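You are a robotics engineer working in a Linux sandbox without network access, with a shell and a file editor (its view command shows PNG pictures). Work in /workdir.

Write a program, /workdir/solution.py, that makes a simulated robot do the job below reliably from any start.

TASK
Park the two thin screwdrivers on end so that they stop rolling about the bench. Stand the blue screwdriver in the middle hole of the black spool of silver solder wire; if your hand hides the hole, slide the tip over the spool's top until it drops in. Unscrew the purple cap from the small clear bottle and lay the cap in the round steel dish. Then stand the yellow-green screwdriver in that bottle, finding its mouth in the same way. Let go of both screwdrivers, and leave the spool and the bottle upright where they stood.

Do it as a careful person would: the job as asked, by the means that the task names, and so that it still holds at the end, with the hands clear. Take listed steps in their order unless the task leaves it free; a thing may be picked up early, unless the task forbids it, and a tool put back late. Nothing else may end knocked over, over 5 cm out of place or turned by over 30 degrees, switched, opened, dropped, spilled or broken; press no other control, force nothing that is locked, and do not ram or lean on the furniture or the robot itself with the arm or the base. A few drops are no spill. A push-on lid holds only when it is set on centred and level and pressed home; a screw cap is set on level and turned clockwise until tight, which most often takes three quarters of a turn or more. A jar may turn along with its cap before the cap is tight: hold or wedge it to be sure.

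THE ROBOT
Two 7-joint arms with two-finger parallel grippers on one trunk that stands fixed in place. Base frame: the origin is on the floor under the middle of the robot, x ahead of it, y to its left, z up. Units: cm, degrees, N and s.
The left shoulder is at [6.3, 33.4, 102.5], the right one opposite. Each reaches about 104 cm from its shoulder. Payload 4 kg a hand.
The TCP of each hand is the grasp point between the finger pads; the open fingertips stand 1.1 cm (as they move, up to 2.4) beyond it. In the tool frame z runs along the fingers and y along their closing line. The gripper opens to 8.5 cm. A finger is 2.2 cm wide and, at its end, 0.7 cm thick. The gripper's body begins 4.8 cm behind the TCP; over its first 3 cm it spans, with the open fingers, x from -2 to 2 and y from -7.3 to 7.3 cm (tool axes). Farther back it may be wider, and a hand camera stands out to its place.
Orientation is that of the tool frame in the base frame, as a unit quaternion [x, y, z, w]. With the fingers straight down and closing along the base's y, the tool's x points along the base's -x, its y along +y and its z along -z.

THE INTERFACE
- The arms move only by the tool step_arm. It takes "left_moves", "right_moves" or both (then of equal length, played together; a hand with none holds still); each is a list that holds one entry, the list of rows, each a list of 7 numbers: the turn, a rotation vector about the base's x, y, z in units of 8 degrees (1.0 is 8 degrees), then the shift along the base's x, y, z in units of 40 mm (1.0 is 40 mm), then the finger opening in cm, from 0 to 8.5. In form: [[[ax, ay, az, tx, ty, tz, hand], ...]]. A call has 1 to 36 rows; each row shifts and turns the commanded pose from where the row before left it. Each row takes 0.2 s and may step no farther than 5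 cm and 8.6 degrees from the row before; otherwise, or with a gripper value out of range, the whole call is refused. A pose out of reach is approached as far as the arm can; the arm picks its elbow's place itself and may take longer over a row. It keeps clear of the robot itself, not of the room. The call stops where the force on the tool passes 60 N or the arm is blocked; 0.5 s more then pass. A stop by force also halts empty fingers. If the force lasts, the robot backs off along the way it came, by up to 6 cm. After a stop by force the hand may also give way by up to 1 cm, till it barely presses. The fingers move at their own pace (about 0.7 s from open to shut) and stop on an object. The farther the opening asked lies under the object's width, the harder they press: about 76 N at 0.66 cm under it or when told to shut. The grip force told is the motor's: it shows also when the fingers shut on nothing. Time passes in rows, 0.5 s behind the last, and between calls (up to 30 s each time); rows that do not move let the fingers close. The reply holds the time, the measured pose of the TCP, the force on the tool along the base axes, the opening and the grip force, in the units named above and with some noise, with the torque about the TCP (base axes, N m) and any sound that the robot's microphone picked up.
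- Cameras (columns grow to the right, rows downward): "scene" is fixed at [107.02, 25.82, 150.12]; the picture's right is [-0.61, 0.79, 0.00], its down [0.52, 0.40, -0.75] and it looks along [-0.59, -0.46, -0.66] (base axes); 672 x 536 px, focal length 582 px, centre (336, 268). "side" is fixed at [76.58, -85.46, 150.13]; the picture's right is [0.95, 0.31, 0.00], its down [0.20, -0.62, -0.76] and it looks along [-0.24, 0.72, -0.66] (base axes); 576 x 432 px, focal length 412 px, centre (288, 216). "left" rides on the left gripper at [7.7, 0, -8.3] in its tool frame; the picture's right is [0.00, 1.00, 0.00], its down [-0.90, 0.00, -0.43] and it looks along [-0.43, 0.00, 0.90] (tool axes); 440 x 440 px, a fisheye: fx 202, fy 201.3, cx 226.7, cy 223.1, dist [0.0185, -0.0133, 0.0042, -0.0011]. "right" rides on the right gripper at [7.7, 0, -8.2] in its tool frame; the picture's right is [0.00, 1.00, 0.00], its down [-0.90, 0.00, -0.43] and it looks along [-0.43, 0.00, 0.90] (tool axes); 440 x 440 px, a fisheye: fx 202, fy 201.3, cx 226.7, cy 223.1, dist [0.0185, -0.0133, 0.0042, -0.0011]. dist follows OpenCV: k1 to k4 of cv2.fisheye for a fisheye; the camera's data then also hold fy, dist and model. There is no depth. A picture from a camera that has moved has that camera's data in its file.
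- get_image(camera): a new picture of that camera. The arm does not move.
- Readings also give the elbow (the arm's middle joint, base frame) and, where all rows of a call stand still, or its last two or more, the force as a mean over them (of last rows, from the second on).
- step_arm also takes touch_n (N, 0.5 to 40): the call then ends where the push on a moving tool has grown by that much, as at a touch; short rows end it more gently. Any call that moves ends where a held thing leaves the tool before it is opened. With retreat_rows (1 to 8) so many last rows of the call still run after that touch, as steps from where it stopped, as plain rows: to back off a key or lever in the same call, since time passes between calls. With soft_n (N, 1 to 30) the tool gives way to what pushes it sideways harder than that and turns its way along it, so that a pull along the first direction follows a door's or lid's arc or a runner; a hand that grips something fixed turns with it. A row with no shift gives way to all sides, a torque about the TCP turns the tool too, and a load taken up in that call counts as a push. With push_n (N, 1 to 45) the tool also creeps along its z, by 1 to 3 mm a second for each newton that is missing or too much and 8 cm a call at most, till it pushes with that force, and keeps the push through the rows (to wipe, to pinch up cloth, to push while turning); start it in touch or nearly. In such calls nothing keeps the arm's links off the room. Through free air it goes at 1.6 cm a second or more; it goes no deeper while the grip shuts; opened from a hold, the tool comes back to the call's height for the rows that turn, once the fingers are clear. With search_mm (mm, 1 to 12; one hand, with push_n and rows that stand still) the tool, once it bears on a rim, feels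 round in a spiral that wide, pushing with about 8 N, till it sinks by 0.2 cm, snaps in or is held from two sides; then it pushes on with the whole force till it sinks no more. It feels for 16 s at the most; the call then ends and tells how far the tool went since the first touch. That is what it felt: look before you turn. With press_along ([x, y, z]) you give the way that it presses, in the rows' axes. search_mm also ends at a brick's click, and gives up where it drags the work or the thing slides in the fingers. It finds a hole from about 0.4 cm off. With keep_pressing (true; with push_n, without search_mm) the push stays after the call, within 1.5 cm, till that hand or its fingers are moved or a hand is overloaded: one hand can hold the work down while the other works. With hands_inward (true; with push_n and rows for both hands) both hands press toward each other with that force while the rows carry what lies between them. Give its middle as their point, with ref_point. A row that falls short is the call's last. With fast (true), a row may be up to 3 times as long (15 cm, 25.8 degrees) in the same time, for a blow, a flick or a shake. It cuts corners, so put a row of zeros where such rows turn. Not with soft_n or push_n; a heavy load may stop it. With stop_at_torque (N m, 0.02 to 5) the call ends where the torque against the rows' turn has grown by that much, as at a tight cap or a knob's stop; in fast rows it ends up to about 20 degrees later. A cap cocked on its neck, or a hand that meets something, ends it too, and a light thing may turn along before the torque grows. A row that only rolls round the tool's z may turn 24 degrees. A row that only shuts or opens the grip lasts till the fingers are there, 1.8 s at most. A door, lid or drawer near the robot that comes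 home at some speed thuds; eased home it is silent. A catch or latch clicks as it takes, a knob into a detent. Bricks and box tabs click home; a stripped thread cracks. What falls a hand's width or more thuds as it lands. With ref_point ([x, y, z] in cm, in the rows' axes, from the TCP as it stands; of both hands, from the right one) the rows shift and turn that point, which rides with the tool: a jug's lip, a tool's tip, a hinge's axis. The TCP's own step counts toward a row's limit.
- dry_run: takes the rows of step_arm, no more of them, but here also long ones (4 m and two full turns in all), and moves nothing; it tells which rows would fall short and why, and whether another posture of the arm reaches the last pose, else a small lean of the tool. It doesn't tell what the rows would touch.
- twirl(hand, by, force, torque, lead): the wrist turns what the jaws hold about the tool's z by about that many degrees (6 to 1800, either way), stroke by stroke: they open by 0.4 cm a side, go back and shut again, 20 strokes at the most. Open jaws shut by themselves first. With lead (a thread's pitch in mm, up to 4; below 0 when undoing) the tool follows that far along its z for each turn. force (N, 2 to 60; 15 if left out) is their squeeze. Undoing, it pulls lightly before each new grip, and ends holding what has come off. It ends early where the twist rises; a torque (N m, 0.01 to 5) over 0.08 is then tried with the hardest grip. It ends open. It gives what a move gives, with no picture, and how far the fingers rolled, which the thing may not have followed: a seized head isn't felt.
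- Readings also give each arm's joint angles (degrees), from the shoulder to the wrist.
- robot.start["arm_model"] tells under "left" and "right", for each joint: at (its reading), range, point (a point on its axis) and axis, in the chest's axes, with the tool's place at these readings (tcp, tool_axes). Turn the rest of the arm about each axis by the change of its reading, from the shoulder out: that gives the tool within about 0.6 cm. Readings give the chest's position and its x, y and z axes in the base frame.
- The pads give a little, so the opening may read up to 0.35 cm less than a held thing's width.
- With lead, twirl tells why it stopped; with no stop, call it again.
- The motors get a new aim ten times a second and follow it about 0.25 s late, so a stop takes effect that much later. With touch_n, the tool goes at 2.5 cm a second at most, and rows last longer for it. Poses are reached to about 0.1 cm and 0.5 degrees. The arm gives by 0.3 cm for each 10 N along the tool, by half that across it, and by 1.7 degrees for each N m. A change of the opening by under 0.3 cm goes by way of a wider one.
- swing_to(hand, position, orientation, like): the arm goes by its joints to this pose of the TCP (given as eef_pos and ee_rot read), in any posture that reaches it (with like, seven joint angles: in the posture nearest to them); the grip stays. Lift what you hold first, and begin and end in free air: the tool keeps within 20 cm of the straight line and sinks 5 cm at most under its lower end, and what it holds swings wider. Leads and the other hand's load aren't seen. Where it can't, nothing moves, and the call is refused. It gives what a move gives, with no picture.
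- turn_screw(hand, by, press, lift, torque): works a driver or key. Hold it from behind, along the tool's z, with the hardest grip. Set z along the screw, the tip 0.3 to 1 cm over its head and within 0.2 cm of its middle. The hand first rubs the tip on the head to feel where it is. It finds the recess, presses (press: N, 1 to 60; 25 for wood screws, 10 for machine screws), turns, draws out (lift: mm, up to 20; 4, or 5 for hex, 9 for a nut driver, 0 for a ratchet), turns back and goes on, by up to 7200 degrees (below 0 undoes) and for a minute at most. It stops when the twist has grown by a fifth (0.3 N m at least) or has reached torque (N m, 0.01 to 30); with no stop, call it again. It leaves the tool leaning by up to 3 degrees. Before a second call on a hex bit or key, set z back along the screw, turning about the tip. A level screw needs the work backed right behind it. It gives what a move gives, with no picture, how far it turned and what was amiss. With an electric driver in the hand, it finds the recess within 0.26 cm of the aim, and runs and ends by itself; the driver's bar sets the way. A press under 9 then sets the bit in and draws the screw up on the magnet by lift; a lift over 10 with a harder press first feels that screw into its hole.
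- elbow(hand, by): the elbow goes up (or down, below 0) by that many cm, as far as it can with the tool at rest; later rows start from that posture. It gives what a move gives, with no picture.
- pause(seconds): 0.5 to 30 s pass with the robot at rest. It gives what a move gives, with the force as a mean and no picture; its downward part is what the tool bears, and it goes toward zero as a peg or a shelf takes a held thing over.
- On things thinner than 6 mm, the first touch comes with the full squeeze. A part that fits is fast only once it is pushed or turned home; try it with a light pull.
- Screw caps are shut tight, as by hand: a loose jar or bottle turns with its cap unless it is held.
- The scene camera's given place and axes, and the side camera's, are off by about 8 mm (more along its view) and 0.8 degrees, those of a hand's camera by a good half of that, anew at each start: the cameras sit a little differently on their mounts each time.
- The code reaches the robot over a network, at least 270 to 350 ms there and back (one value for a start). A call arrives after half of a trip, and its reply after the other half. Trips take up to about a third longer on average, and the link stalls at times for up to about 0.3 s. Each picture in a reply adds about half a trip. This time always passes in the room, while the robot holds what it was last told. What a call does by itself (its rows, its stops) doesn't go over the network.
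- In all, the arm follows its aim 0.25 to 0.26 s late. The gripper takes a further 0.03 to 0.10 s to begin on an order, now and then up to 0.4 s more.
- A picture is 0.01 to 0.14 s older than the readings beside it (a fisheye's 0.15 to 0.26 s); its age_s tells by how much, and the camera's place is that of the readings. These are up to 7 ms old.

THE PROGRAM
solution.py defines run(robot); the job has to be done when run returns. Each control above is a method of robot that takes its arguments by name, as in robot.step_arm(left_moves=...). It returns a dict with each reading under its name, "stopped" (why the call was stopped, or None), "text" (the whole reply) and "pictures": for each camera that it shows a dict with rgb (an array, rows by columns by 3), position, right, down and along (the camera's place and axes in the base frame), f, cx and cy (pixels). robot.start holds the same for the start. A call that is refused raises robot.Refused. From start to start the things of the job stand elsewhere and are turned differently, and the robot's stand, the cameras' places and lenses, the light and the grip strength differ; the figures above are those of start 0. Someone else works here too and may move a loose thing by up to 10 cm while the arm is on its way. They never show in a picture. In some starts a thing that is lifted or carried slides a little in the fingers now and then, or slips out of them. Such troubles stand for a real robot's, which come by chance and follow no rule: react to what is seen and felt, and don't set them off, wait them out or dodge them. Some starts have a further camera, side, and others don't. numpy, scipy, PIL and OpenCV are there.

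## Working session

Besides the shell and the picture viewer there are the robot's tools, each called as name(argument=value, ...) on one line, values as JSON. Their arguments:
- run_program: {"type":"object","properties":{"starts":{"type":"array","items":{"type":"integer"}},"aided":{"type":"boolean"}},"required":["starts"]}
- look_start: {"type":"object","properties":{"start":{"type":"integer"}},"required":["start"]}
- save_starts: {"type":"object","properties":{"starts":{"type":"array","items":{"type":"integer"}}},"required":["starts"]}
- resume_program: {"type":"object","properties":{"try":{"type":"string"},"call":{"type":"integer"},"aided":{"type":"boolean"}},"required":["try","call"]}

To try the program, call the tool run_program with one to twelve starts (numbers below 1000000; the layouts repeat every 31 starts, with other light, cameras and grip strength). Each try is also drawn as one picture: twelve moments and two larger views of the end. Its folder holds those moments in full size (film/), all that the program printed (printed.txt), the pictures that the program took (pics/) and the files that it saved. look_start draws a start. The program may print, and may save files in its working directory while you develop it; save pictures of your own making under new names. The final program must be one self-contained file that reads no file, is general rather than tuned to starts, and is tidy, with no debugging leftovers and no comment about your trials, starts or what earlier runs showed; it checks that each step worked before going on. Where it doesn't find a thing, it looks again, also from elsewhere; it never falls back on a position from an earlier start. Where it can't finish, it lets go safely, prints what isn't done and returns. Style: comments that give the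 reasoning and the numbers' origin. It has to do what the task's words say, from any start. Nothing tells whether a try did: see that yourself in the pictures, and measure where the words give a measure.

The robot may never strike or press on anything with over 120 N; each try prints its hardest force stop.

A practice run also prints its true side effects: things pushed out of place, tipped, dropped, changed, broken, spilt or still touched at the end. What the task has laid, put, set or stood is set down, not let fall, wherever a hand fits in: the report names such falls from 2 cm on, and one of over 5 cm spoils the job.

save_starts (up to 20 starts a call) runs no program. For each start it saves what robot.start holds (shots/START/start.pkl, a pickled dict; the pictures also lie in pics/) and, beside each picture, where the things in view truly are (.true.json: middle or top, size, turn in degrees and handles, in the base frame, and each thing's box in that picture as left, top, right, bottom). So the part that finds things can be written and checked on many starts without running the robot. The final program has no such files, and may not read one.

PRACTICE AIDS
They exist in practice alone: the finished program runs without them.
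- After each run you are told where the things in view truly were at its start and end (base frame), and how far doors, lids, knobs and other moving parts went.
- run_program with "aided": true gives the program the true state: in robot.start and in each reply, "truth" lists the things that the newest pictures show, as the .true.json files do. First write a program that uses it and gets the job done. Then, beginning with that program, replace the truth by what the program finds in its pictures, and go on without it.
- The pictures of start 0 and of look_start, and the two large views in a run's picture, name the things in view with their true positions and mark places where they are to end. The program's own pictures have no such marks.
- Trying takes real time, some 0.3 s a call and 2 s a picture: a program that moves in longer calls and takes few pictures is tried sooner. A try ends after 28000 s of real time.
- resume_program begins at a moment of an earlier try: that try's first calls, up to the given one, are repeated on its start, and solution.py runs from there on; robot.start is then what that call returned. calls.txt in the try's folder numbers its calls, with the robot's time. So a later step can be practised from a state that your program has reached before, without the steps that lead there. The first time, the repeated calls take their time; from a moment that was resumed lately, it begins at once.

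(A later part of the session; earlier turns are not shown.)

```bash
cd /workdir && cat src/50_plan.py
```

```text
# ---------------------------------------------------------------------------------------- planning
# Each planner lists many candidate poses, drops those out of reach or too near to something, and
# ranks the rest. Scores are in arbitrary points; room to spare counts up to a comfortable amount.

PICK_GAP = 3.2       # leaves a good centimetre on either side of a handle
PICK_RISE = 5.0      # the hand takes its last look from this far over the grasp
TIP_LIFT = 0.08      # the fingertips' height over the bench as they close
HOVER = 2.5          # the tip's height over the hole while it is lined up; allows for a slide in the fingers
RETREAT = 5.0        # takes the fingertips 2 cm clear of a let-go screwdriver that leans their way
LET_GO_GAP = 4.5
ARM_GAP = 1.5        # room between the arms on top of that to things: the balls cover them only roughly
GOOD_PLAN = 7.0      # of the 11.5 points that a grasp and its standing pose can get together
CHANCE = np.random.default_rng(0)


def ranked(scores):
    """The indices of the possible candidates, best first."""
    return np.argsort(-scores)[:np.isfinite(scores).sum()]


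def merit(slack, clearance):
    """Points for room to spare; minus infinity where there is too little."""
    points = 1.0 * np.minimum(slack, 2.0) + 1.5 * np.minimum(clearance, 2.5)
    return np.where((slack > 0) & (clearance > 0.5), points, -np.inf)


def rate(arm, room, stations, other=None, fingers_on_bench=False):
    """The merit of candidates that each have to pass several stations, given as (poses, gap)."""
    slack = np.min([arm.slack(poses) for poses, _ in stations], 0)
    clearance = np.zeros_like(slack)
    live = np.flatnonzero(slack > 0)
    if len(live):
        bodies = [arm.balls(poses.pick(live), gap) for poses, gap in stations]
        gaps = [room.clearance(body, fingers_on_bench) for body in bodies]
        if other is not None:
            gaps += [ball_gap(body, other) - ARM_GAP for body in bodies]
        clearance[live] = np.min(gaps, 0)
    return merit(slack, clearance) - room.whim * CHANCE.random(len(slack))


Grasp = namedtuple("Grasp", "score hand pose rod")  # rod: the screwdriver in tool axes


def grasps(hand, arm, room, driver, rod, grip_at, leans, skews=(0,)):
    """Ways to pinch a lying screwdriver, best first.

    The hand leans along the screwdriver, so that both fingertips come down to the bench. It may roll
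    a little, too: up to 8 degrees the higher pad still reaches below the handle's middle.
    A skewed grasp turns the screwdriver into line as the fingers close.
    """
    lean, spin, roll, skew = combinations(leans, (0, 180), (0, -4, 4, -8, 8), skews)
    azimuth = heading(rod.axis) + skew
    r = leaning(azimuth, lean, spin, roll)
    along = rot_z(azimuth)[..., 0]
    # The pads meet the handle on a short line across their lowest corner; find the middle of that line.
    slant, rolled = np.radians(np.maximum(np.abs(lean), 0.01)), np.radians(np.abs(roll))
    depth = (driver.radius - TIP_LIFT - (driver.radius + FINGER_THICKNESS) * np.sin(rolled)) / np.cos(rolled)
    behind = depth * np.tan(slant)
    ahead = np.minimum(depth / np.tan(slant), 2 * FINGER_HALF_WIDTH / np.cos(slant) - behind)
    toward = np.where(lean >= 0, 1.0, -1.0)
    middle = at_height(rod.butt + grip_at * rod.axis, room.bench + driver.radius)
    below = -(rot_z(azimuth) @ rot_x(roll))[..., 2]
    corner = middle - along * (toward * (ahead - behind) / 2)[:, None] + below * depth[:, None]
    corner_in_tool = np.stack([-FINGER_HALF_WIDTH * toward * np.where(spin == 0, 1, -1), 0 * lean,
                               0 * lean + fingertip_reach(2 * driver.radius)], -1)
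    poses = pose_with(r, corner_in_tool, corner)
    stations = [(arm.drawn_in(poses.shifted(rise * UP)), PICK_GAP) for rise in (PICK_RISE / 2, PICK_RISE)]
    score = rate(arm, room, [(poses, PICK_GAP), (poses.shifted(1.5 * UP), PICK_GAP)] + stations, None, True)
    score -= ((lean - 12) / 35) ** 2 + 0.35 * np.abs(roll) + 0.15 * np.abs(skew)
    found = []
    for k in ranked(score):
        pose = poses.pick(k)
        held = Rod((middle - grip_at * along[k] - pose.p) @ pose.r, along[k] @ pose.r)
        found.append(Grasp(score[k], hand, pose, held))
    return found


# The fingers point toward `azimuth`, and the screwdriver's butt leans by `tilt` in the direction `toward`.
Stance = namedtuple("Stance", "score azimuth toward tilt")
Standing = namedtuple("Standing", "hover down rest away")
# In the spool's short hole the screwdriver comes to rest at 22 degrees. If it falls there from
# upright, the step of its handle may catch on the rim and lever the tip up. So it goes in leaning,
# with the tip ending near the far wall, and is tipped nearly all the way before it is let go.
SPOOL_TILT, SPOOL_TILT_ON = 12.0, 5.0
LEAN_WAYS = np.arange(0, 360, 30)


def tipped(toward, tilt):
    return rot_z(toward) @ rot_y(tilt) @ rot_z(-toward)


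def finger_room(driver, pose, foot):
    """How far a hand with a screwdriver may sink till its fingers' corners are 0.35 cm over the holder."""
    corners = itertools.product((-FINGER_HALF_WIDTH, FINGER_HALF_WIDTH), (-1.2, 1.2), (fingertip_reach(1.0), 0.0))
    return pose.points(list(corners))[..., 2].min(-1) - foot[2] - HOLDER_HEIGHT[driver.holder] - 0.35


def is_in_holder(driver, rod, foot):
    """Whether a screwdriver goes through the hole, give or take 0.6 cm, and would drop 1.8 cm at most."""
    holder = driver.holder
    through = meet_height(rod.butt, rod.axis, foot[2] + HOLDER_HEIGHT[holder]) - foot
    drop = rod.butt[2] + driver.length * rod.axis[2] - foot[2] - HOLDER_FLOOR[holder]
    return norm(through[:2]) < HOLDER_BORE[holder] + 0.6 and drop < 1.8


def standing_poses(driver, held, foot, stance):
    """The hand's stations: over the hole, down in it, at letting go, and drawn back."""
    holder, tip = driver.holder, held.butt + driver.length * held.axis
    forward = unit(UP - held.axis * held.axis[2])
    upright = rot_z(stance.azimuth) @ np.array([forward, np.cross(forward, held.axis), -held.axis])
    r = tipped(stance.toward, stance.tilt) @ upright
    way = r @ held.axis
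    over, under = (meet_height(foot + HOLDER_HEIGHT[holder] * UP, way, foot[2] + height)
                   for height in (HOLDER_HEIGHT[holder] + HOVER, HOLDER_FLOOR[holder]))
    down = pose_with(r, tip, under)
    if holder == "spool":
        rest = pose_with(tipped(stance.toward, SPOOL_TILT_ON) @ r, tip, under)
    else:
        rest = down = down.shifted(way * np.minimum(finger_room(driver, down, foot), 0)[..., None])
    return Standing(pose_with(r, tip, over), down, rest, rest.backed(RETREAT))


def plan_standing(arm, room, driver, held, foot, start, favour):
    """Stances for lowering a held screwdriver into its holder, best first.

    `favour` holds points for each of the LEAN_WAYS in the spool. The bottle has room for a lean of
    8 degrees, which may serve to raise or lower the wrist.
    """
    azimuths = np.arange(-180, 180, 10)
    if driver.holder == "spool":
        azimuth, toward, tilt = combinations(azimuths, LEAN_WAYS, [SPOOL_TILT])
        score = np.interp(toward, LEAN_WAYS, favour)
    else:
        azimuth, tilt = combinations(azimuths, (0, -4, 4, -8, 8))
        toward, score = azimuth, -0.3 * np.abs(tilt)
    hover, _, rest, away = standing_poses(driver, held, foot, Stance(0, azimuth, toward, tilt))
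    score += rate(arm, room.without(driver.holder), [(hover, 1.0), (rest, LET_GO_GAP), (away, LET_GO_GAP)])
    score -= np.abs(arm.joints(hover) - arm.joints(start))[:, 4:].sum(-1) / 250
    return [Stance(score[k], azimuth[k], toward[k], tilt[k]) for k in ranked(score)]


def plan_direct(arms, room, driver, rod, foot, favour):
    """The best grasp with which the screwdriver can be stood in its holder, or None.

    The fingers have to point toward the tip or straight down: when the screwdriver is upright the
    hand then lies level or above it, clear of the bench.
    """
    best = None
    for hand, arm in arms.items():
        for grasp in grasps(hand, arm, room, driver, rod, driver.grip_at, range(0, 51, 10))[:8]:
            stances = plan_standing(arm, room, driver, grasp.rod, foot, grasp.pose, favour)
            if stances and (best is None or grasp.score + stances[0].score > best.score):
                best = grasp._replace(score=grasp.score + stances[0].score)
    return best


def plan_relay(arms, room, driver, rod, foot, favour, is_free):
    """A grasp and a pose to lay the screwdriver down at, such that it can be stood from there."""
    options = []
    for hand, arm in arms.items():
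        found = [grasp for grip_at in (2.2, 4.5, driver.colour_span[1] - 1.7)
                 for grasp in grasps(hand, arm, room, driver, rod, grip_at, range(-50, 51, 10), (0, -15, 15, -30, 30))]
        options += sorted(found, key=lambda grasp: -grasp.score)[:3]
    x, y, turn = combinations(np.arange(-24, 25, 4), np.arange(-32, 33, 4), np.arange(-180, 180, 20))
    middle = rod.butt + rod.axis * driver.length / 2
    middles = middle + np.stack([x, y, 0 * x], -1)
    for grasp in sorted(options, key=lambda grasp: -grasp.score):
        arm = arms[grasp.hand]
        poses = pose_with(rot_z(turn) @ grasp.pose.r, grasp.rod.butt + grasp.rod.axis * driver.length / 2, middles)
        line = poses.points(grasp.rod.butt + np.linspace(0, driver.length, 5)[:, None] * grasp.rod.axis)
        axes = poses.r @ grasp.rod.axis
        space = room.distance(line).min(-1)
        # A quick test that some hand has an easy grasp there saves most of the full plans.
        easy = np.max([other.slack(Pose(line[:, 1] + 2 * UP, leaning(np.degrees(np.arctan2(axes[:, 1], axes[:, 0])), 20, 180)))
                       for other in arms.values()], 0)
        live = np.flatnonzero(is_free(line).all(-1) & (space > 3) & (easy > 1) & (arm.slack(poses) > 0))
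        if not len(live):
            continue
        spots = poses.pick(live)
        score = rate(arm, room, [(spots, PICK_GAP), (spots.shifted(PICK_RISE * UP), PICK_GAP)], None, True)
        score += (0.4 * np.minimum(space, 9) - 0.08 * np.hypot(x, y) - np.abs(turn) / 120)[live]
        for k in ranked(score)[:12]:
            then = plan_direct(arms, room, driver, Rod(line[live[k], 0], axes[live[k]]), foot, favour)
            if then is not None and then.score > GOOD_PLAN:
                return grasp, spots.pick(k)
    return None


HOLD_GAP, CAP_GAP = 7.5, 5.4   # openings with which the fingers go round the bottle and the cap
HOLD_BACK = 7.0                # the holding hand comes in and leaves along its fingers by this much
CAP_LET_GO = 4.6
CAP_RISE = 4.0
OVER_DISH = DISH_HEIGHT + 2.2
CAP_LEANS = [(0, 0), *itertools.product((10, 20, 30, 40, 50), (0, 180))]  # lean and spin of a hand on the cap
Uncapping = namedtuple("Uncapping", "score holder hold turner lean spin first stroke")


def bottle_grip(foot, azimuth, lean, height):
    """The holding hand's pose: the pads' front half on the bottle's body."""
    return pose_with(leaning(azimuth, lean), [0, 0, 0.9], foot + np.multiply.outer(height, UP))


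def cap_in_tool(lean):
    """The middle of the gripped cap in tool axes; the pads' lowest corner ends 0.25 cm over its edge."""
    lean = np.radians(lean)
    inset = (CAP_HEIGHT / 2 - 0.25 - FINGER_HALF_WIDTH * np.sin(lean)) / np.cos(lean)
    # A leaning pad meets the cap on the upright line through its lowest corner, shifted toward the middle.
    aside = 0.55 * np.sin(lean)
    return aside * np.cos(lean), fingertip_reach(2 * CAP_RADIUS) - inset - aside * np.sin(lean)


def cap_grip(middle, azimuth, lean, spin):
    x, z = cap_in_tool(lean)
    return pose_with(leaning(azimuth, lean, spin), [x if spin else -x, 0, z], middle)


def plan_dish(arm, room, grip, cap, dish, other=None):
    """Where in the dish, and turned how, to lay a cap held with the pose `grip`: (score, pose), best first.

    `cap` is the cap's middle in tool axes. The poses are for the cap resting at the bench's height.
    """
    turn, x, y = combinations(np.arange(-180, 180, 15), (0, -1.5, 1.5), (0, -1.5, 1.5))
    spots = at_height(dish, room.bench + CAP_HEIGHT / 2) + np.stack([x, y, 0 * x], -1)
    poses = pose_with(rot_z(turn) @ grip.r, cap, spots)
    stations = [(poses.shifted(rise * UP), CAP_LET_GO) for rise in (0.2, OVER_DISH)]
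    score = rate(arm, room, stations, other, True) - 0.5 * np.hypot(x, y)
    score -= np.abs(arm.joints(poses) - arm.joints(grip))[:, 4:].sum(-1) / 250
    return [(score[k], poses.pick(k)) for k in ranked(score)]


def plan_cap_pick(arms, room, foot, dish):
    """The best grasp of a loose cap with which it can be laid in the dish, or None."""
    best = None
    middle = foot + CAP_HEIGHT / 2 * UP
    for (hand, arm), (lean, spin) in itertools.product(arms.items(), CAP_LEANS):
        grips = cap_grip(middle, np.arange(-180.0, 180.0, 15.0), lean, spin)
        stations = [(grips, CAP_GAP), (arm.drawn_in(grips.shifted(PICK_RISE * UP)), CAP_GAP)]
        scores = rate(arm, room, stations, None, True) - (lean / 25) ** 2 - np.abs(arm.joints(grips)[:, 6]) / 250
        for k in ranked(scores)[:1]:
            grip = grips.pick(k)
            for score, _ in plan_dish(arm, room, grip, (middle - grip.p) @ grip.r, dish)[:1]:
                if best is None or scores[k] + score > best.score:
                    best = Grasp(scores[k] + score, hand, grip, None)
    return best


def longest_stroke(points, joints, most):
    """The best run of neighbouring candidates that a wrist passes without a jump: (score, first, steps)."""
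    best = (-np.inf, 0, 0)
    smooth = np.abs(np.roll(joints, -1, 0) - joints).max(-1) < 40
    worst = points
    for steps in range(1, most + 1):
        worst = np.where(np.roll(smooth, 1 - steps), np.minimum(worst, np.roll(points, -steps)), -np.inf)
        if steps >= 3:
            best = max(best, (worst.max() + 2.0 * np.log(steps), int(worst.argmax()), steps))
    return best


def plan_uncapping(arms, room, foot, dish):
    """Ways to unscrew the cap, best first. `room` is without the bottle.

    One hand holds the body from the side, nearly level so that its camera stays clear of the other.
    That one grips the cap from above. Where it can't reach straight down it leans, and its wrist then
    goes round the bottle's axis in each stroke.
    """
    plans = []
    azimuths = np.arange(-180.0, 180.0, 10.0)
    cap = foot + (CAP_TOP - CAP_HEIGHT / 2) * UP
    for holder in HANDS:
        arm, turner = arms[holder], arms[OTHER[holder]]
        azimuth, lean, height = combinations(azimuths, (70, 78, 86), (5.5, 6.6))
        holds = bottle_grip(foot, azimuth, lean, height)
        hold_score = rate(arm, room, [(holds.backed(back), HOLD_GAP) for back in (0, HOLD_BACK / 2, HOLD_BACK)])
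        live = np.flatnonzero(hold_score > hold_score.max() - 2.5)
        for cap_lean, spin in CAP_LEANS:
            grips = cap_grip(cap, azimuths, cap_lean, spin)
            alone = rate(turner, room, [(grips, CAP_GAP), (grips.shifted(2.5 * UP), CAP_GAP)])
            if not len(live) or not np.isfinite(alone).any():
                continue
            grip = grips.pick(alone.argmax())
            to_dish = plan_dish(turner, room, grip, (cap - grip.p) @ grip.r, dish)
            body, joints = turner.balls(grips, CAP_GAP), turner.joints(grips)
            for k in live if to_dish else []:
                apart = ball_gap(body, arm.balls(holds.pick(k), 2 * BOTTLE_RADIUS))
                score, first, steps = longest_stroke(alone + merit(2.0, apart - 0.5), joints, 12)
                score += hold_score[k] + 0.3 * to_dish[0][0] - (cap_lean / 25) ** 2
                if np.isfinite(score):
                    plans.append(Uncapping(score, holder, (azimuth[k], lean[k], height[k]), OTHER[holder],
                                           cap_lean, spin, azimuths[first], 10.0 * steps))
    return sorted(plans, key=lambda plan: -plan.score)


def plan_lean(arms, room):
    """Points, from zero down, for each way that the blue screwdriver may lean in the spool.

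    It should leave room for the hands on the bottle, and for picking up the other screwdriver.
    """
    things, favour = room.things, []
    for toward in LEAN_WAYS:
        axis = -tipped(toward, 22.0) @ UP
        rod = Rod(things["spool"] - SPOOL_HOLE * level(toward) - BLUE.length * axis, axis)
        plans = plan_uncapping(arms, Room(room.bench, {**things, BLUE: rod}).without("bottle"),
                               things["bottle"], things["dish"])
        favour.append(max([0.0] + [plan.score for plan in plans[:1]])
                      + 0.25 * min(norm((rod.butt - things[GREEN].butt)[:2]), 14))
    return np.array(favour) - max(favour)


def plan_look(arm, room, start, targets, others, across=None):
    """Poses from which an open hand's camera sees all `targets` from near by, best first.

    `others` lists the other arm's balls, as it stands and as it is going to stand.
    `across` is a level line to look along, if it matters.
    From 35 degrees up, the known height of a thing tells its distance to 0.2 cm.
    """
    bearing, rise, distance = combinations(np.arange(0, 360, 20), (25, 35, 45, 55), (22, 28, 35, 45))
    sight = (rot_z(bearing) @ rot_y(rise))[..., 0]
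    eyes = np.mean(targets, 0) - sight * distance[:, None]
    rays = np.concatenate([target + (eyes - target)[:, None] * np.linspace(0.25, 1, 10)[:, None] for target in targets], 1)
    open_view = np.minimum(room.distance(rays).min(-1), ball_gap((rays, np.zeros(rays.shape[1])), others[0]))
    view_score = np.minimum(open_view, 2.0) - 0.15 * distance - 0.08 * np.abs(rise - 42)
    if across is not None:
        view_score += 8 * np.minimum(np.abs(sight @ across), 0.6)
    axes = leaning(*combinations(np.arange(0, 360, 20), (10, 35, 55, 75), np.arange(0, 360, 90)))
    # The fingers fill the picture's lower third, so aim for 14 degrees over its middle.
    centred = sight @ (axes @ (CAMERA_AXES_IN_TOOL @ [0, -0.24, 0.97])).T
    i, j = np.nonzero((centred > np.cos(np.radians(18))) & (open_view > 0.5)[:, None])
    poses = pose_with(axes[j], CAMERA_IN_TOOL, eyes[i])
    score = view_score[i] + 20 * centred[i, j] - np.abs(arm.joints(poses) - arm.joints(start)).sum(-1) / 200
    live = ranked(np.where(arm.slack(poses) > 0, score, -np.inf))[:600]
    poses = poses.pick(live)
    # Nothing is gained by looking from a tight spot: keep 4 cm more from the things and the other arm.
    centres, radii = pooled(others)
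    score = score[live] + rate(arm, room, [(poses, OPEN)], (centres, radii + 4.0))
    score += merit(2.0, room.clearance(arm.balls(poses, OPEN)) - 4.0)
    return [poses.pick(k) for k in ranked(score)]


def straight(start, goal, count):
    share = np.linspace(0, 1, count + 1)[:, None]
    return Pose(start.p + share * (goal.p - start.p), turned(share * turn_between(start.r, goal.r)) @ start.r)


def crossings(arm, start, goal):
    """Ways between two poses: straight, and with the wrist's joints turning evenly.

    The latter never meets a joint's end, where the shortest turn may.
    """
    q0, q1 = arm.joints(start), arm.joints(goal)
    count = int(max(3, norm(goal.p - start.p) / 2.0, np.abs(q1 - q0).max() / 5))
    line = straight(start, goal, count)
    share = np.linspace(0, 1, count + 1)[:, None]
    wrist = arm.wrist(start) + share * (arm.wrist(goal) - arm.wrist(start))
    r = arm.tool_axes(wrist, (q0 + share * (q1 - q0))[:, 4:])
    return line, Pose(line.p, r), Pose(wrist + arm.hand * r[..., 2], r)


def keeps_clear(clearance, wanted):
    """Whether a path has the wanted clearance; near its ends it may be as tight as they are."""
    index = np.arange(len(clearance))
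    ramps = [np.maximum(end + 0.25 * steps - 0.8, min(end, 0.6) - 0.2)
             for end, steps in ((clearance[0], index), (clearance[-1], index[::-1]))]
    return clearance[-1] > 0.3 and (clearance >= np.minimum(np.minimum(*ramps), wanted)).all()


# The room that a path leaves to things and to the other arm, and the share of full speed on it.
Margins = namedtuple("Margins", "things arm speed")
ROOMY, TIGHT = Margins(2.5, 4.5, 1.0), Margins(1.0, 2.5, 0.4)


def plan_paths(arm, room, start, goal, then, gap, load, others, bench, margins):
    """Clear paths (up, across, down) from one pose to another, cheapest first.

    The poses in `then` are to follow, and must be clear of the other arm as well.
    With a load, low paths that stay over the bench are preferred: it is the least far to fall.
    """
    paths = []
    onward = paced(joined([goal, goal, *then]), 3.0, 15.0)
    for rise in (0, 3, 6, 10, 14, 19, 25, 32):
        cruise = min(start.p[2], goal.p[2]) + rise
        lifted, lowering = (arm.drawn_in(end.shifted(max(cruise - end.p[2], 0) * UP)) for end in (start, goal))
        for across in crossings(arm, lifted, lowering):
            path = paced(joined([start, arm.drawn_in(across), goal]), 2.0, 5.0)
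            slack, steps = arm.slack(path), np.abs(np.diff(arm.joints(path), axis=0))
            if slack.min() < min(slack[0], slack[-1], 0) - 0.3 or steps.max() > 40:
                continue
            whole, count = joined([path, onward]), len(slack)
            body = arm.balls(whole, gap, load)
            apart = ball_gap(body, others)
            if (apart[count:].min() > 0.5 and keeps_clear(apart[:count], margins.arm)
                    and keeps_clear(room.clearance(body)[:count], margins.things)):
                cost = norm(np.diff(path.p, axis=0)).sum() + 0.1 * steps.sum()
                if load is not None:
                    cost += path.p[:, 2].max() + 5 * (~bench.holds(path.points(load[:, :3]).mean(-2), 3.0)).sum()
                paths.append((cost, path))
        if len(paths) >= 4:
            break
    return [path for _, path in sorted(paths, key=lambda entry: entry[0])]
```

```bash
cd /workdir && cat src/60_body.py
```

```text
# -------------------------------------------------------------------------------- moving the robot

MOST_ROWS = 36
DONE, MET, CUT = range(3)  # how a move can end


class Body:
    """The robot's controls, with poses in place of rows."""

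    def __init__(self, robot):
        self.robot = robot
        self.state = robot.start
        chest = np.array(robot.start["chest position"], float)
        self.arms = {hand: Arm(robot.start["arm_model"][hand], chest) for hand in HANDS}
        # Rows count from the commanded pose, which the robot does not report; it is tracked here.
        self.aim = {hand: self.pose(hand) for hand in HANDS}
        self.opening = {hand: OPEN for hand in HANDS}
        self.load = {hand: None for hand in HANDS}  # what a hand carries, as balls in tool axes
        self.fixed_cameras = [name for name in robot.start["pictures"] if name not in HANDS]
        self.camera_errors = {}

    # ---- readings

    def reading(self, hand, name):
        return np.array(self.state[f"{hand}_{name}"], float)

    def pose(self, hand):
        return Pose(self.reading(hand, "eef_pos"), Rotation.from_quat(self.reading(hand, "ee_rot")).as_matrix())

    def gap(self, hand):
        return float(np.clip(self.reading(hand, "finger_gap"), 0, OPEN))

    def is_at(self, hand, goal, tolerance=1.0):
        now = self.pose(hand)
        return norm(goal.p - now.p) < tolerance and norm(turn_between(now.r, goal.r)) < 4 * tolerance

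    def balls(self, hand, pose=None):
        """The arm's balls as it stands, or with its hand at a pose close by."""
        pose = self.pose(hand) if pose is None else pose
        return self.arms[hand].balls(pose, self.gap(hand), elbow=self.reading(hand, "elbow"))

    def balls_with_load(self, hand):
        return self.arms[hand].balls(self.pose(hand), self.gap(hand), self.load[hand], self.reading(hand, "elbow"))

    def view(self, camera):
        picture = self.ask("get_image", camera=camera)["pictures"][camera]
        return View(camera, picture, self.camera_errors, self.gap(camera) if camera in HANDS else OPEN,
                    pooled([self.balls(hand) for hand in HANDS if hand != camera]))

    def force(self, hand):
        """The force on the tool as a mean over a second, good to 0.3 N."""
        self.wait(1.0)
        return self.reading(hand, "mean force")

    def check_loads(self):
        """Even the thinnest handle keeps the fingers 0.45 cm apart."""
        for hand in HANDS:
            if self.load[hand] is not None and self.gap(hand) < 0.25:
                self.load[hand] = None
                raise Setback(f"the {hand} hand has lost what it held")

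    # ---- short moves

    def ask(self, control, **arguments):
        try:
            return getattr(self.robot, control)(**arguments)
        except self.robot.Refused as refusal:
            raise Setback(f"{control} was refused: {refusal}") from None

    def moves(self, hand, path):
        """A path as the rows of a call; they count turns in units of 8 degrees and shifts in units of 4 cm."""
        rows = np.column_stack([turn_between(path.r[:-1], path.r[1:]) / 8, np.diff(path.p, axis=0) / 4,
                                np.full(len(path.p) - 1, self.opening[hand])])
        return {f"{hand}_moves": [rows.tolist()]}

    def wait(self, seconds):
        self.state = self.ask("pause", seconds=seconds)
        self.check_loads()

    def settle(self):
        """Let the hands come to rest. They end within 0.2 cm of their aim, unless its track was lost."""
        self.wait(0.5)
        for hand in HANDS:
            if not self.is_at(hand, self.aim[hand], 0.3):
                self.aim[hand] = self.pose(hand)

    def play(self, hand, path, **options):
        """Run a path with a row for each of its steps. Returns DONE, MET (something) or CUT (short otherwise)."""
        for leg in legs(path, MOST_ROWS):
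            self.state = self.ask("step_arm", **self.moves(hand, leg), **options)
            stopped = self.state["stopped"]
            if stopped or any("out of reach" in key for key in self.state):
                # The commanded pose now lies on the path, as far along as the tool got.
                self.aim[hand] = nearest_on(leg, self.pose(hand))
                self.settle()
                return MET if stopped and "left the tool" not in stopped else CUT
            self.aim[hand] = leg.pick(-1)
            self.check_loads()
        return DONE

    def follow(self, hand, path, step=3.0, turn=7.5, touch=None):
        """Move along a path or straight to a pose, by `step` cm and `turn` degrees a row at most.

        With `touch` (N) the move ends where something is met, and tells whether it was.
        """
        path = paced(joined([self.aim[hand], path]), step, turn)
        met = self.play(hand, path, **({} if touch is None else {"touch_n": touch})) == MET
        if not (met and touch) and not self.is_at(hand, path.pick(-1)):
            self.settle()
            raise Setback(f"the {hand} hand did not get to its pose")
        return met

    def shift(self, hand, by, step=1.0, touch=None):
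        return self.follow(hand, self.arms[hand].drawn_in(self.aim[hand].shifted(by)), step, touch=touch)

    def creep(self, hand, goal):
        """Move slowly among the things, ready to stop at a push well over the 0.6 N of noise."""
        start = self.aim[hand]
        if self.follow(hand, goal, 0.5, touch=4.0):
            self.follow(hand, start, 0.7)
            raise Setback(f"the {hand} hand met something on its way")

    def grip(self, hand, opening):
        """Set the opening and wait for the fingers; returns the gap they end at."""
        opening = min(opening, OPEN)
        if opening > self.gap(hand):
            self.load[hand] = None
        if opening != self.opening[hand]:
            self.opening[hand] = opening
            self.play(hand, joined([self.aim[hand]] * 2))
        return self.gap(hand)

    # ---- long moves

    def can_follow(self, hand, poses):
        """Ask the controller whether the hand can go on through these poses."""
        return "short" not in self.ask("dry_run", **self.moves(hand, joined([self.aim[hand], *poses])))["text"]

    def raise_elbow(self, hand):
        """Sideways moves swing the elbow out; bring it back to the top, where the plans count on it."""
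        stray = self.arms[hand].elbow(self.aim[hand]) - self.reading(hand, "elbow")
        if norm(stray) > 5.0:
            self.state = self.ask("elbow", hand=hand, by=float(np.clip(stray[2] + 2.0, 2.0, 40.0)))

    def travel(self, hand, goal, room, bench=None, then=(), margins=ROOMY):
        """Go by a clear path to a pose from which the poses in `then` can follow. Tells whether it did."""
        paths = plan_paths(self.arms[hand], room, self.aim[hand], goal, then, self.gap(hand), self.load[hand],
                           self.balls_with_load(OTHER[hand]), bench, margins)
        if not paths:
            return False
        pace = margins.speed * np.array([3.5, 8.0] if self.load[hand] is None else [2.0, 6.0])
        for leg in legs(paths[0], 10):  # on 10 steps of 2 cm the elbow strays by 8 cm at most
            outcome = self.play(hand, paced(leg, *pace))
            if outcome == MET:
                raise Setback(f"the {hand} hand was stopped on its way")
            self.raise_elbow(hand)
            if outcome == CUT and self.play(hand, paced(joined([self.aim[hand], leg.pick(-1)]), *pace)) != DONE:
                return False
        return not then or self.can_follow(hand, then)

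    def is_twisted(self, hand):
        """Whether the wrist has flipped over into the other posture with the same pose."""
        return np.abs(self.reading(hand, "joint angles") - self.arms[hand].joints(self.pose(hand))).max() > 70

    def swing(self, hand, goal):
        """Go to a pose in free air by the joints, ending with the elbow up. Tells whether it went."""
        try:
            self.state = self.ask("swing_to", hand=hand, position=goal.p.tolist(),
                                  orientation=Rotation.from_matrix(goal.r).as_quat().tolist(),
                                  like=self.arms[hand].joints(goal).tolist())
        except Setback:
            return False
        self.aim[hand] = goal
        self.settle()
        return self.is_at(hand, goal)

    def park_pose(self, hand):
        """High in front of the shoulder, with the camera on this half of the bench and no joint near an end."""
        arm = self.arms[hand]
        return Pose(arm.shoulder + [53, -3 * arm.side, 4], leaning(-10 * arm.side, 30))

    def aside_pose(self, hand):
        """Drawn back and swung outward, to leave the whole bench to the other arm."""
        arm = self.arms[hand]
        return Pose(arm.shoulder + [40, 26 * arm.side, 12], leaning(10 * arm.side, 30))

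    def survey_poses(self, hand, z):
        """Poses at height z that show the bench to the camera from three very different sides."""
        arm = self.arms[hand]
        return [arm.drawn_in(Pose(at_height(arm.shoulder + [x, y * arm.side, 0], z),
                                  leaning(azimuth * arm.side, lean, spin * arm.side)))
                for x, y, azimuth, lean, spin in ((58, -20, -55, 40, 0), (56, -8, 0, 0, -150), (58, 0, 50, 45, 0))]
```

```bash
cd /workdir && sed -n 1,330p src/70_job.py
```

```text
# ----------------------------------------------------------------------- keeping track of the bench

TALL = CAP_TOP + 2.0  # a hand that stays this high over the bench passes over everything on it


class Scene:
    """Where the things are and what state they are in, and the moves that it takes to see that."""

    def __init__(self, body):
        self.body = body
        self.bench = None
        self.things = {}
        self.standing = set()  # the screwdrivers last seen standing in their holders
        self.capped = True
        self.busy = set()      # hands that must stay where they are
        self.whim = 0.0

    def room(self, *without):
        return Room(self.bench.z, self.things, self.whim).without(*without)

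    def get_ready(self):
        """Bring the arms into a known posture, calibrate the cameras and chart the bench."""
        body = self.body
        # The hand that is farther out goes first, which makes room for the other; each gets two tries.
        for hand in sorted(HANDS, key=lambda hand: -body.arms[hand].side * body.pose(hand).p[1]) * 2:
            if not body.is_at(hand, body.park_pose(hand)) or body.is_twisted(hand):
                body.swing(hand, body.park_pose(hand))
        views = [body.view(camera) for camera in (*HANDS, *body.fixed_cameras)]
        z = rough_height(views)
        above_all = Room(z + CAP_TOP, {})
        for hand in HANDS:
            for pose in body.survey_poses(hand, z + 22):
                if body.travel(hand, pose, above_all):
                    body.settle()
                    views.append(body.view(hand))
            body.travel(hand, body.park_pose(hand), above_all)
        z, disagreement = calibrate(views, body.camera_errors, z)
        if disagreement > 0.15:
            raise Setback("the cameras do not agree on the bench")
        self.bench = Bench([view.read_colours(z) for view in views], z)

    def look(self, *hands):
        self.body.settle()
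        return [self.body.view(camera).read_colours(self.bench.z) for camera in (*hands, *self.body.fixed_cameras)]

    def find(self, name, views, near=None):
        """Look for a thing in each state that it can be in: (score, place, whether standing or capped)."""
        if name == "bottle":
            finds = [(*find_round(kind, views, self.bench, near), kind == "capped bottle")
                     for kind in ("capped bottle", "open bottle")]
            return max(finds, key=lambda find: find[0])
        if not isinstance(name, Driver):
            return (*find_round(name, views, self.bench, near), False)
        if name.holder in self.things and not (name.holder == "bottle" and self.capped):
            # In one view a standing screwdriver passes for a lying one, so standing is tested first.
            score, rod = find_standing(name, views, self.things[name.holder])
            if score > FOUND:
                return score, rod, True
        return (*find_lying(name, views, self.bench, near), False)

    def record(self, name, place, state):
        self.things[name] = place
        if name == "bottle":
            self.capped = state
        elif state:
            self.standing.add(name)
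        else:
            self.standing.discard(name)

    def recognise(self, name, views, sure=FOUND):
        """Find a thing near its last place or else anywhere, and record it. Tells whether it was found."""
        for near in ([middle_of(name, self.things[name])] if name in self.things else []) + [None]:
            score, place, state = self.find(name, views, near)
            if score > sure:
                self.record(name, place, state)
                return True
        return False

    def locate(self, name, views):
        """Find a thing in these views, or failing that from close by, or from all round the bench."""
        if self.recognise(name, views, CLEARLY):
            return
        last = self.things.get(name)
        guess = self.find(name, views)[1]
        for place in (last, guess):
            if place is not None and self.recognise(name, self.close_look(middle_of(name, place))):
                return
        for hand in HANDS:
            for pose in self.body.survey_poses(hand, self.bench.z + 22) + [self.body.aside_pose(hand)]:
                if self.go(hand, pose) and self.recognise(name, self.look(hand), CLEARLY):
                    return
        self.standing.discard(name)
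        raise Setback(f"the {label(name)} is nowhere to be seen")

    def close_look(self, target):
        for hand in sorted(HANDS, key=lambda hand: norm(self.body.arms[hand].shoulder - target)):
            if self.watch(hand, [target]):
                break
        return self.look(*HANDS)

    def watch(self, hand, targets, coming=(), across=None):
        """Bring a free hand's camera to bear on points, clear of the poses that the other hand has `coming`."""
        body, other = self.body, OTHER[hand]
        body.grip(hand, OPEN)
        others = [body.balls(other, pose) for pose in (None, *coming)]
        poses = plan_look(body.arms[hand], self.room(), body.pose(hand), targets, others, across)
        return any(body.travel(hand, pose, self.room()) for pose in poses[:24:3])

    def refresh(self, views, target):
        """Measure the `target` anew and check that nothing was moved, which would spoil the present plan."""
        for name, old in list(self.things.items()):
            score, place, state = self.find(name, views, middle_of(name, old))
            if name == target and score < FOUND:
                raise Setback(f"the {label(name)} is not where it was")
            if score > (FOUND if name == target else CLEARLY):
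                shift = norm(middle_of(name, place) - middle_of(name, old))
                if shift > 1.5 or (name == target and isinstance(name, Driver) and angle_between(place.axis, old.axis) > 12):
                    self.record(name, place, state)
                    raise Setback(f"the {label(name)} has moved")
                if name == target:
                    self.things[name] = place

    def go(self, hand, goal, then=()):
        """Travel to a pose: if need be after the other arm has made way, by the park pose, or by a tight path."""
        body, other = self.body, OTHER[hand]

        def travel(margins):
            return body.travel(hand, goal, self.room(), self.bench, then, margins)

        detours = []
        if other not in self.busy and not body.is_at(other, body.aside_pose(other)):
            detours += [(other, body.park_pose(other)), (other, body.aside_pose(other))]
        detours.append((hand, body.park_pose(hand)))
        if travel(ROOMY):
            return True
        for mover, pose in detours:
            # These poses lie beyond the bench's edge, so they are for empty hands only.
            if body.load[mover] is None and not body.is_at(mover, pose) and not body.is_at(hand, goal):
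                if body.travel(mover, pose, self.room()) and travel(ROOMY):
                    return True
        return travel(TIGHT)

    def approach(self, hand, goal, then, target):
        """Go to a pose close to a thing, with a look before dipping among the things and one on arrival."""
        arm = self.body.arms[hand]
        above = arm.drawn_in(goal.shifted(max(self.bench.z + TALL + 3.0 - goal.p[2], 0) * UP))
        if above.p[2] > goal.p[2] + 2 and self.go(hand, above, [goal, *then]):
            self.refresh(self.look(*HANDS), None)
        if not self.go(hand, goal, then):
            return False
        self.refresh(self.look(*HANDS), target)
        return True

    def park(self):
        """Lift both hands clear, the higher one first; it may have to make way for the other once more."""
        body = self.body
        for hand in sorted(HANDS, key=lambda hand: -body.pose(hand).p[2]) * 2:
            if not body.is_at(hand, body.park_pose(hand)):
                self.go(hand, body.park_pose(hand))
        for hand in HANDS:
            if not body.is_at(hand, body.park_pose(hand)) or body.is_twisted(hand):
                body.shift(hand, max(self.bench.z + TALL + 8 - body.pose(hand).p[2], 1) * UP, touch=6.0)
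                if not body.swing(hand, body.park_pose(hand)):
                    raise Setback(f"the {hand} hand finds no way back")
            body.grip(hand, OPEN)

    def survey(self, names):
        """With the hands clear, find these things afresh."""
        self.park()
        views = self.look(*HANDS)
        for name in names:
            if name == "cap" and self.capped:
                self.things.pop("cap", None)
            else:
                self.locate(name, views)


def label(name):
    return name.name if isinstance(name, Driver) else name


def middle_of(name, place):
    """The point to look at for a thing."""
    if isinstance(name, Driver):
        return place.butt + np.mean(name.colour_span) * place.axis
    return place + {"spool": SPOOL_HEIGHT, "bottle": COLLAR_HEIGHT, "dish": DISH_HEIGHT, "cap": CAP_HEIGHT}[name] * UP


# ----------------------------------------------------------------------------------------- the job

THREAD_LEAD = 0.45  # how far the cap rises in one turn


class Job:
    """The steps of the job. Each leaves both hands empty, whether it works or raises a Setback."""

    def __init__(self, robot):
        self.body = Body(robot)
        self.scene = Scene(self.body)

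    # ---- screwdrivers

    def stand(self, driver):
        """Stand a lying screwdriver in its holder, or first lay it where a hand can do that."""
        scene, arms = self.scene, self.body.arms
        room, rod, foot = scene.room(driver), scene.things[driver], scene.things[driver.holder]
        favour = plan_lean(arms, room) if driver is BLUE else None
        grasp, spot = plan_direct(arms, room, driver, rod, foot, favour), None
        if grasp is None or grasp.score < GOOD_PLAN:
            is_free = scene.bench.bare_spots(scene.look(*HANDS), driver, rod)
            grasp, spot = plan_relay(arms, room, driver, rod, foot, favour, is_free) or (grasp, None)
        if grasp is None:
            raise Setback(f"no hand can get at the {driver.name}")
        picked_at = self.pick(driver, grasp)
        try:
            self.body.shift(grasp.hand, 3.0 * UP, 0.7)
            if spot is None:
                self.insert(driver, grasp.hand, grasp.rod, favour)
        finally:
            if self.body.load[grasp.hand] is not None:
                laid_at = self.lay_down(grasp.hand, [picked_at] if spot is None else [spot, picked_at], PICK_GAP)
                scene.things[driver] = rod_in_room(laid_at, grasp.rod)

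    def pick(self, driver, grasp):
        """Pinch a lying screwdriver; returns the pose that it was taken at."""
        body, scene, hand = self.body, self.scene, grasp.hand
        planned = scene.things[driver]
        body.grip(hand, PICK_GAP)
        if not scene.approach(hand, body.arms[hand].drawn_in(grasp.pose.shifted(PICK_RISE * UP)), [grasp.pose], driver):
            raise Setback(f"there is no way to the {driver.name}")
        seen = scene.things[driver]
        pose = grasp.pose.swung(rot_z(heading(seen.axis) - heading(planned.axis)), planned.butt)
        pose = pose.shifted(seen.butt - planned.butt)
        body.follow(hand, pose.shifted(2.5 * UP), 1.0)
        body.creep(hand, pose.shifted(0.6 * UP))
        # The handle is too thin to trust the heights: feel for the bench, then ease off it.
        body.follow(hand, pose.shifted(-0.6 * UP), 0.07, touch=2.5)
        height = body.aim[hand].p[2] - pose.p[2] + 0.17
        if height < 0.45:
            pose = pose.shifted(height * UP)
            body.follow(hand, pose, 0.1)
            body.grip(hand, 2 * driver.radius + 0.6)
            if abs(body.grip(hand, 0) - 2 * driver.radius) < 0.35:
                body.load[hand] = rod_balls(driver, grasp.rod)
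                del scene.things[driver]
                return pose
            body.grip(hand, PICK_GAP)
        body.shift(hand, PICK_RISE * UP)
        raise Setback(f"the fingers missed the {driver.name}")

    def touch_down(self, hand, spot):
        """Lower the load, slowly on the last stretch, until it meets the ground at about this pose."""
        body = self.body
        if not body.follow(hand, spot.shifted(0.8 * UP), 0.3, touch=2.5):
            body.follow(hand, spot.shifted(-1.0 * UP), 0.08, touch=2.5)
        body.shift(hand, 0.12 * UP)

    def lay_down(self, hand, spots, opening):
        """Set the load down at the first of these poses that can be reached, or else right below the hand."""
        body = self.body
        for spot in spots:
            if self.scene.go(hand, body.arms[hand].drawn_in(spot.shifted(3.0 * UP)), [spot]):
                break
        else:
            spot = Pose(at_height(body.pose(hand).p, self.scene.bench.z + 1.5), body.pose(hand).r)
        self.touch_down(hand, spot)
        laid_at = body.pose(hand)
        body.grip(hand, body.gap(hand) + 0.5)
        body.grip(hand, opening)
        body.shift(hand, PICK_RISE * UP)
        return laid_at

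    def insert(self, driver, hand, held, favour):
        """Carry a held screwdriver to its holder, lower it until it stands, and let go."""
        body, scene = self.body, self.scene
        stance, misses = None, 0
        for _ in range(8):
            stance = stance or self.take_stance(driver, hand, held, favour)
            before, assumed = scene.things[driver.holder], held
            held = self.measure(driver, hand, held)
            if held is None:
                raise Setback(f"the {driver.name} and the {driver.holder} can't both be made out")
            foot = scene.things[driver.holder]
            if norm(foot - before) > 1.5 or angle_between(held.axis, assumed.axis) > 3.5:
                stance = None
                continue
            poses = standing_poses(driver, held, foot, stance)
            if not is_in_holder(driver, rod_in_room(poses.down, held), foot):
                raise Setback(f"the {driver.name} is held too low to be set down")
            body.follow(hand, body.arms[hand].drawn_in(poses.hover), 0.5, 2.0)
            try:
                if self.lower(driver, hand, poses, feel_about=misses > 0):
                    # It may have turned in the fingers, or the holder may have been moved: look before letting go.
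                    rod = rod_in_room(body.pose(hand), self.measure(driver, hand, held) or held)
                    if is_in_holder(driver, rod, scene.things[driver.holder]):
                        self.let_go(driver, hand, held, poses)
                        return
            finally:
                if body.load[hand] is not None:
                    out = meet_height(body.aim[hand].p, poses.hover.p - poses.down.p, poses.hover.p[2])
                    body.shift(hand, out - body.aim[hand].p, 0.7)
            misses += 1
        raise Setback(f"the {driver.name} does not go into the {driver.holder}")

    def take_stance(self, driver, hand, held, favour):
        """Hold the screwdriver over its hole, with the other hand's camera watching from the side."""
        body, scene = self.body, self.scene
        foot = scene.things[driver.holder]
        stances = plan_standing(body.arms[hand], scene.room(), driver, held, foot, body.aim[hand], favour)
        for stance in stances[:30:2]:
            hover, *onward = standing_poses(driver, held, foot, stance)
            if scene.go(hand, hover, onward):
                hole = middle_of(driver.holder, foot)
                scene.watch(OTHER[hand], [hole, hole + (HOVER + 5.5) * UP], onward, hover.r[:, 1])
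                return stance
        raise Setback(f"the {driver.name} can't be turned upright as it is held")

    def measure(self, driver, hand, held):
        """Find the holder anew, and the screwdriver in the hand: its rod in tool axes, or None.

        The fingers hide the tip from their own camera, so that is left to the other cameras.
        """
        own, *others = self.scene.look(hand, OTHER[hand])
        score, held = find_held(driver, others, self.body.pose(hand), held)
        # The fingers tell that it is there, so a lower score will do.
        if not self.scene.recognise(driver.holder, [own, *others]) or score < 0.7 * FOUND:
            return None
        self.body.load[hand] = rod_balls(driver, held)
```

```bash
cd /workdir && sed -n 331,800p src/70_job.py
```

```text
        return held

    def lower(self, driver, hand, poses, feel_about):
        """Lower the tip into the hole as far as it goes. Tells whether that was all the way."""
        body, down = self.body, poses.down
        way = unit(down.p - poses.hover.p)
        beyond = min(0.9, finger_room(driver, down, self.scene.things[driver.holder]))

        def sink(goal):
            if not body.follow(hand, goal.shifted(-1.0 * way), 0.25, touch=2.0):
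                body.follow(hand, goal.shifted(beyond * way), 0.07, touch=2.0)
            return body.aim[hand].p[2] - down.p[2] < 1.2

        if sink(down):
            return True
        on_top = abs(poses.hover.p[2] - body.aim[hand].p[2] - HOVER) < 0.9
        offset = self.slide_in(hand, HOLDER_BORE[driver.holder]) if feel_about and on_top else None
        return offset is not None and sink(down.shifted(offset))

    def slide_in(self, hand, bore):
        """Slide the tip over a holder's top in widening rings; returns where it drops in, from where it began."""
        body = self.body
        start = body.aim[hand].shifted(0.15 * UP)  # eased off, so that the light holder isn't dragged along
        for offset in np.vstack([0.9 * bore * CIRCLE[::4], 1.8 * bore * CIRCLE[::2]]):
            body.follow(hand, start.shifted(offset), 0.3)
            if not body.follow(hand, start.shifted(offset - 0.7 * UP), 0.1, touch=1.5):
                return offset
            body.follow(hand, start.shifted(offset), 0.3)
        return None

    def let_go(self, driver, hand, held, poses):
        """Release a screwdriver that stands in its holder, and draw back."""
        body, scene = self.body, self.scene
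        body.follow(hand, poses.rest.shifted(body.aim[hand].p - poses.down.p + 0.08 * UP), 0.2, 1.5)
        body.grip(hand, 2 * driver.radius + 0.45)
        scene.record(driver, rod_in_room(body.pose(hand), held), True)
        body.grip(hand, 2.2)
        body.grip(hand, LET_GO_GAP)
        body.shift(hand, poses.away.p - poses.rest.p, 0.7)
        scene.recognise(driver, scene.look(*HANDS))

    # ---- the cap

    def uncap(self):
        """Hold the bottle, unscrew its cap and lay that in the dish."""
        body, scene = self.body, self.scene
        plan = self.reach_for_bottle()
        holder, turner = plan.holder, plan.turner
        outside = body.aim[holder]
        scene.busy.add(holder)
        try:
            # The bottle is too light to be felt, so the hand closes in by sight.
            for back in (HOLD_BACK / 2, 0):
                body.creep(holder, bottle_grip(scene.things["bottle"], *plan.hold).backed(back))
                scene.refresh(scene.look(holder), "bottle")
            body.grip(holder, 2 * BOTTLE_RADIUS + 0.6)
            if abs(body.grip(holder, 2 * BOTTLE_RADIUS - 1.3) - 2 * BOTTLE_RADIUS) > 0.5:
                raise Setback("the fingers missed the bottle")
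            cap = self.unscrew(plan)
        finally:
            scene.busy.clear()
            body.grip(holder, body.gap(holder) + 0.7)
            body.grip(holder, HOLD_GAP)
            body.follow(holder, outside, 1.0)
        self.lay_in_dish(turner, cap)

    def reach_for_bottle(self):
        """Bring one hand up to the bottle, by a plan that the other hand can follow as well."""
        body, scene = self.body, self.scene
        foot = scene.things["bottle"]
        tried = set()
        for plan in plan_uncapping(body.arms, scene.room("bottle"), foot, scene.things["dish"]):
            if len(tried) < 8 and (plan.holder, plan.hold) not in tried:
                tried.add((plan.holder, plan.hold))
                hold = bottle_grip(foot, *plan.hold)
                body.grip(plan.holder, HOLD_GAP)
                if scene.approach(plan.holder, hold.backed(HOLD_BACK), [hold], "bottle"):
                    return plan
        raise Setback("the two hands can't get at the bottle together")

    def unscrew(self, plan):
        """Turn the cap anticlockwise, stroke by stroke, until it lifts off; returns its middle in tool axes."""
        body, scene, hand = self.body, self.scene, plan.turner
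        turns = np.arange(0.0, plan.stroke + 1, 5)

        def grips(middle):
            return cap_grip(middle, plan.first + turns, plan.lean, plan.spin)

        def cap_middle():
            return scene.things["bottle"] + (CAP_TOP - CAP_HEIGHT / 2) * UP

        body.grip(hand, CAP_GAP)
        stroke = grips(cap_middle())
        above = body.arms[hand].drawn_in(stroke.pick(0).shifted(CAP_RISE * UP))
        if not scene.approach(hand, above, [stroke.pick(k) for k in range(0, len(turns), 2)], "bottle"):
            raise Setback("there is no way to the cap")
        middle = cap_middle()
        body.follow(hand, grips(middle).pick(0).shifted(2.4 * UP), 1.0)
        body.creep(hand, grips(middle).pick(0))
        try:
            for _ in range(int(900 / plan.stroke)):  # such caps take less than two turns
                body.grip(hand, 2 * CAP_RADIUS - 1.1)
                if abs(body.gap(hand) - 2 * CAP_RADIUS) > 0.5:
                    raise Setback("the fingers missed the cap")
                start = body.aim[hand]
                body.follow(hand, grips(middle).shifted(np.outer(THREAD_LEAD * turns / 360, UP)), 1.0, 6.0)
                if self.lifts_off(hand):
                    cap = (middle - start.p) @ start.r
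                    body.grip(hand, 0)
                    body.load[hand] = np.array([[*cap, CAP_RADIUS + 0.1]])
                    scene.capped = False
                    return cap
                middle = middle + THREAD_LEAD * plan.stroke / 360 * UP
                body.grip(hand, CAP_LET_GO)
                body.follow(hand, grips(middle).pick(slice(None, None, -1)))
            raise Setback("the cap does not come off")
        finally:
            if body.load[hand] is None:
                body.grip(hand, CAP_GAP)
            body.shift(hand, 3.0 * UP, 0.5)

    def lifts_off(self, hand):
        """Pull lightly on the cap. While the thread holds, 0.6 cm takes 4 N or more, as both arms give."""
        body = self.body
        start = body.aim[hand]
        for rise in (0.3, 0.6, 0.9, 1.2):
            body.follow(hand, start.shifted(rise * UP), 0.15)
            if body.force(hand)[2] < -3.0:
                body.follow(hand, start, 0.3)
                return False
        return True

    def fetch_cap(self):
        """Pick up a cap that lies outside the dish, and lay it in."""
        body, scene = self.body, self.scene
        planned = scene.things["cap"]
        grasp = plan_cap_pick(body.arms, scene.room("cap"), planned, scene.things["dish"])
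        if grasp is None:
            raise Setback("no hand can get at the cap")
        hand = grasp.hand
        body.grip(hand, CAP_GAP)
        if not scene.approach(hand, body.arms[hand].drawn_in(grasp.pose.shifted(PICK_RISE * UP)), [grasp.pose], "cap"):
            raise Setback("there is no way to the cap")
        pose = grasp.pose.shifted(scene.things["cap"] - planned)
        body.follow(hand, body.arms[hand].drawn_in(pose.shifted(3.8 * UP)), 1.0)
        body.creep(hand, pose)
        if body.grip(hand, 0) < CAP_HEIGHT - 0.5:
            body.grip(hand, CAP_GAP)
            body.shift(hand, PICK_RISE * UP)
            raise Setback("the fingers missed the cap")
        cap = (scene.things.pop("cap") + CAP_HEIGHT / 2 * UP - pose.p) @ pose.r
        body.load[hand] = np.array([[*cap, CAP_RADIUS + 0.1]])
        body.shift(hand, 3.0 * UP, 0.7)
        self.lay_in_dish(hand, cap)

    def lay_in_dish(self, hand, cap):
        """Set a held cap down on the dish's floor; `cap` is its middle in tool axes."""
        body, scene = self.body, self.scene
        other = OTHER[hand]
        body.travel(other, body.park_pose(other), scene.room())
        for _ in range(4):
            dish = scene.things["dish"]
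            spots = [spot for _, spot in plan_dish(body.arms[hand], scene.room(), body.aim[hand], cap, dish)[:40:4]]
            spot = next((spot for spot in spots if scene.go(hand, spot.shifted(OVER_DISH * UP), [spot])), None)
            if not scene.recognise("dish", scene.look(*HANDS)):
                scene.watch(other, [middle_of("dish", dish)])
            elif spot is not None and norm(scene.things["dish"] - dish) < 1.0:
                if self.set_cap_down(hand, cap, spot.shifted(scene.things["dish"] - dish)):
                    return
        raise Setback("there is no way into the dish")

    def set_cap_down(self, hand, cap, spot):
        """Lower the cap till it touches, and let go if that is on the dish's floor. Tells whether it was."""
        body, scene = self.body, self.scene
        try:
            self.touch_down(hand, spot.shifted(DISH_FLOOR * UP))
            scene.recognise("dish", scene.look(*HANDS))
            off = body.aim[hand].point(cap) - scene.things["dish"]
            if norm(off[:2]) > DISH_FLOOR_RADIUS - CAP_RADIUS or off[2] > CAP_HEIGHT / 2 + DISH_FLOOR + 1.5:
                return False
            scene.things["cap"] = at_height(body.aim[hand].point(cap), scene.bench.z)
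            body.grip(hand, CAP_LET_GO)
            return True
        finally:
            body.follow(hand, body.arms[hand].drawn_in(spot.shifted(OVER_DISH * UP)), 1.0)

    # ---- the whole

    def cap_in_dish(self):
        things = self.scene.things
        return "cap" in things and "dish" in things and norm(things["cap"] - things["dish"]) < DISH_FLOOR_RADIUS

    def open_steps(self):
        """What is still to do as things were last seen, in the task's order: (in words, how)."""
        scene = self.scene
        steps = [(BLUE in scene.standing, "stand the blue screwdriver in the spool", lambda: self.stand(BLUE)),
                 (not scene.capped, "unscrew the cap", self.uncap),
                 (self.cap_in_dish(), "lay the cap in the dish", self.fetch_cap),
                 (GREEN in scene.standing, "stand the yellow-green screwdriver in the bottle", lambda: self.stand(GREEN))]
        return [(words, action) for done, words, action in steps if not done]

    def empty_hands(self):
        for hand in HANDS:
            if self.body.load[hand] is not None:
                self.lay_down(hand, [], self.body.gap(hand) + 1.5)

    def work(self):
        """Survey the bench and do the first open step, until none is left. The survey is each step's check."""
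        scene = self.scene
        tries = Counter()
        while max(tries.values(), default=0) < 8:
            left = len(self.open_steps())
            scene.whim = 1.5 * min(max(tries[left] - 1, 0), 3)
            tries[left] += 1
            try:
                if scene.bench is None:
                    scene.get_ready()
                self.empty_hands()
                scene.survey(("spool", "bottle", "dish", "cap", BLUE, GREEN))
                if not self.open_steps():
                    return
                words, action = self.open_steps()[0]
                print(f"Next: {words}.")
                action()
            except Setback as setback:
                print(f"Setback: {setback}.")


def run(robot):
    job = Job(robot)
    job.work()
    if job.scene.bench is not None:
        try:
            job.empty_hands()
            job.scene.park()
        except Setback as setback:
            print(f"The hands may not be clear: {setback}.")
    undone = [words for words, _ in job.open_steps()]
    print("Not done: " + "; ".join(undone) + "." if undone else "Done: both screwdrivers stand and the cap lies in the dish.")
```

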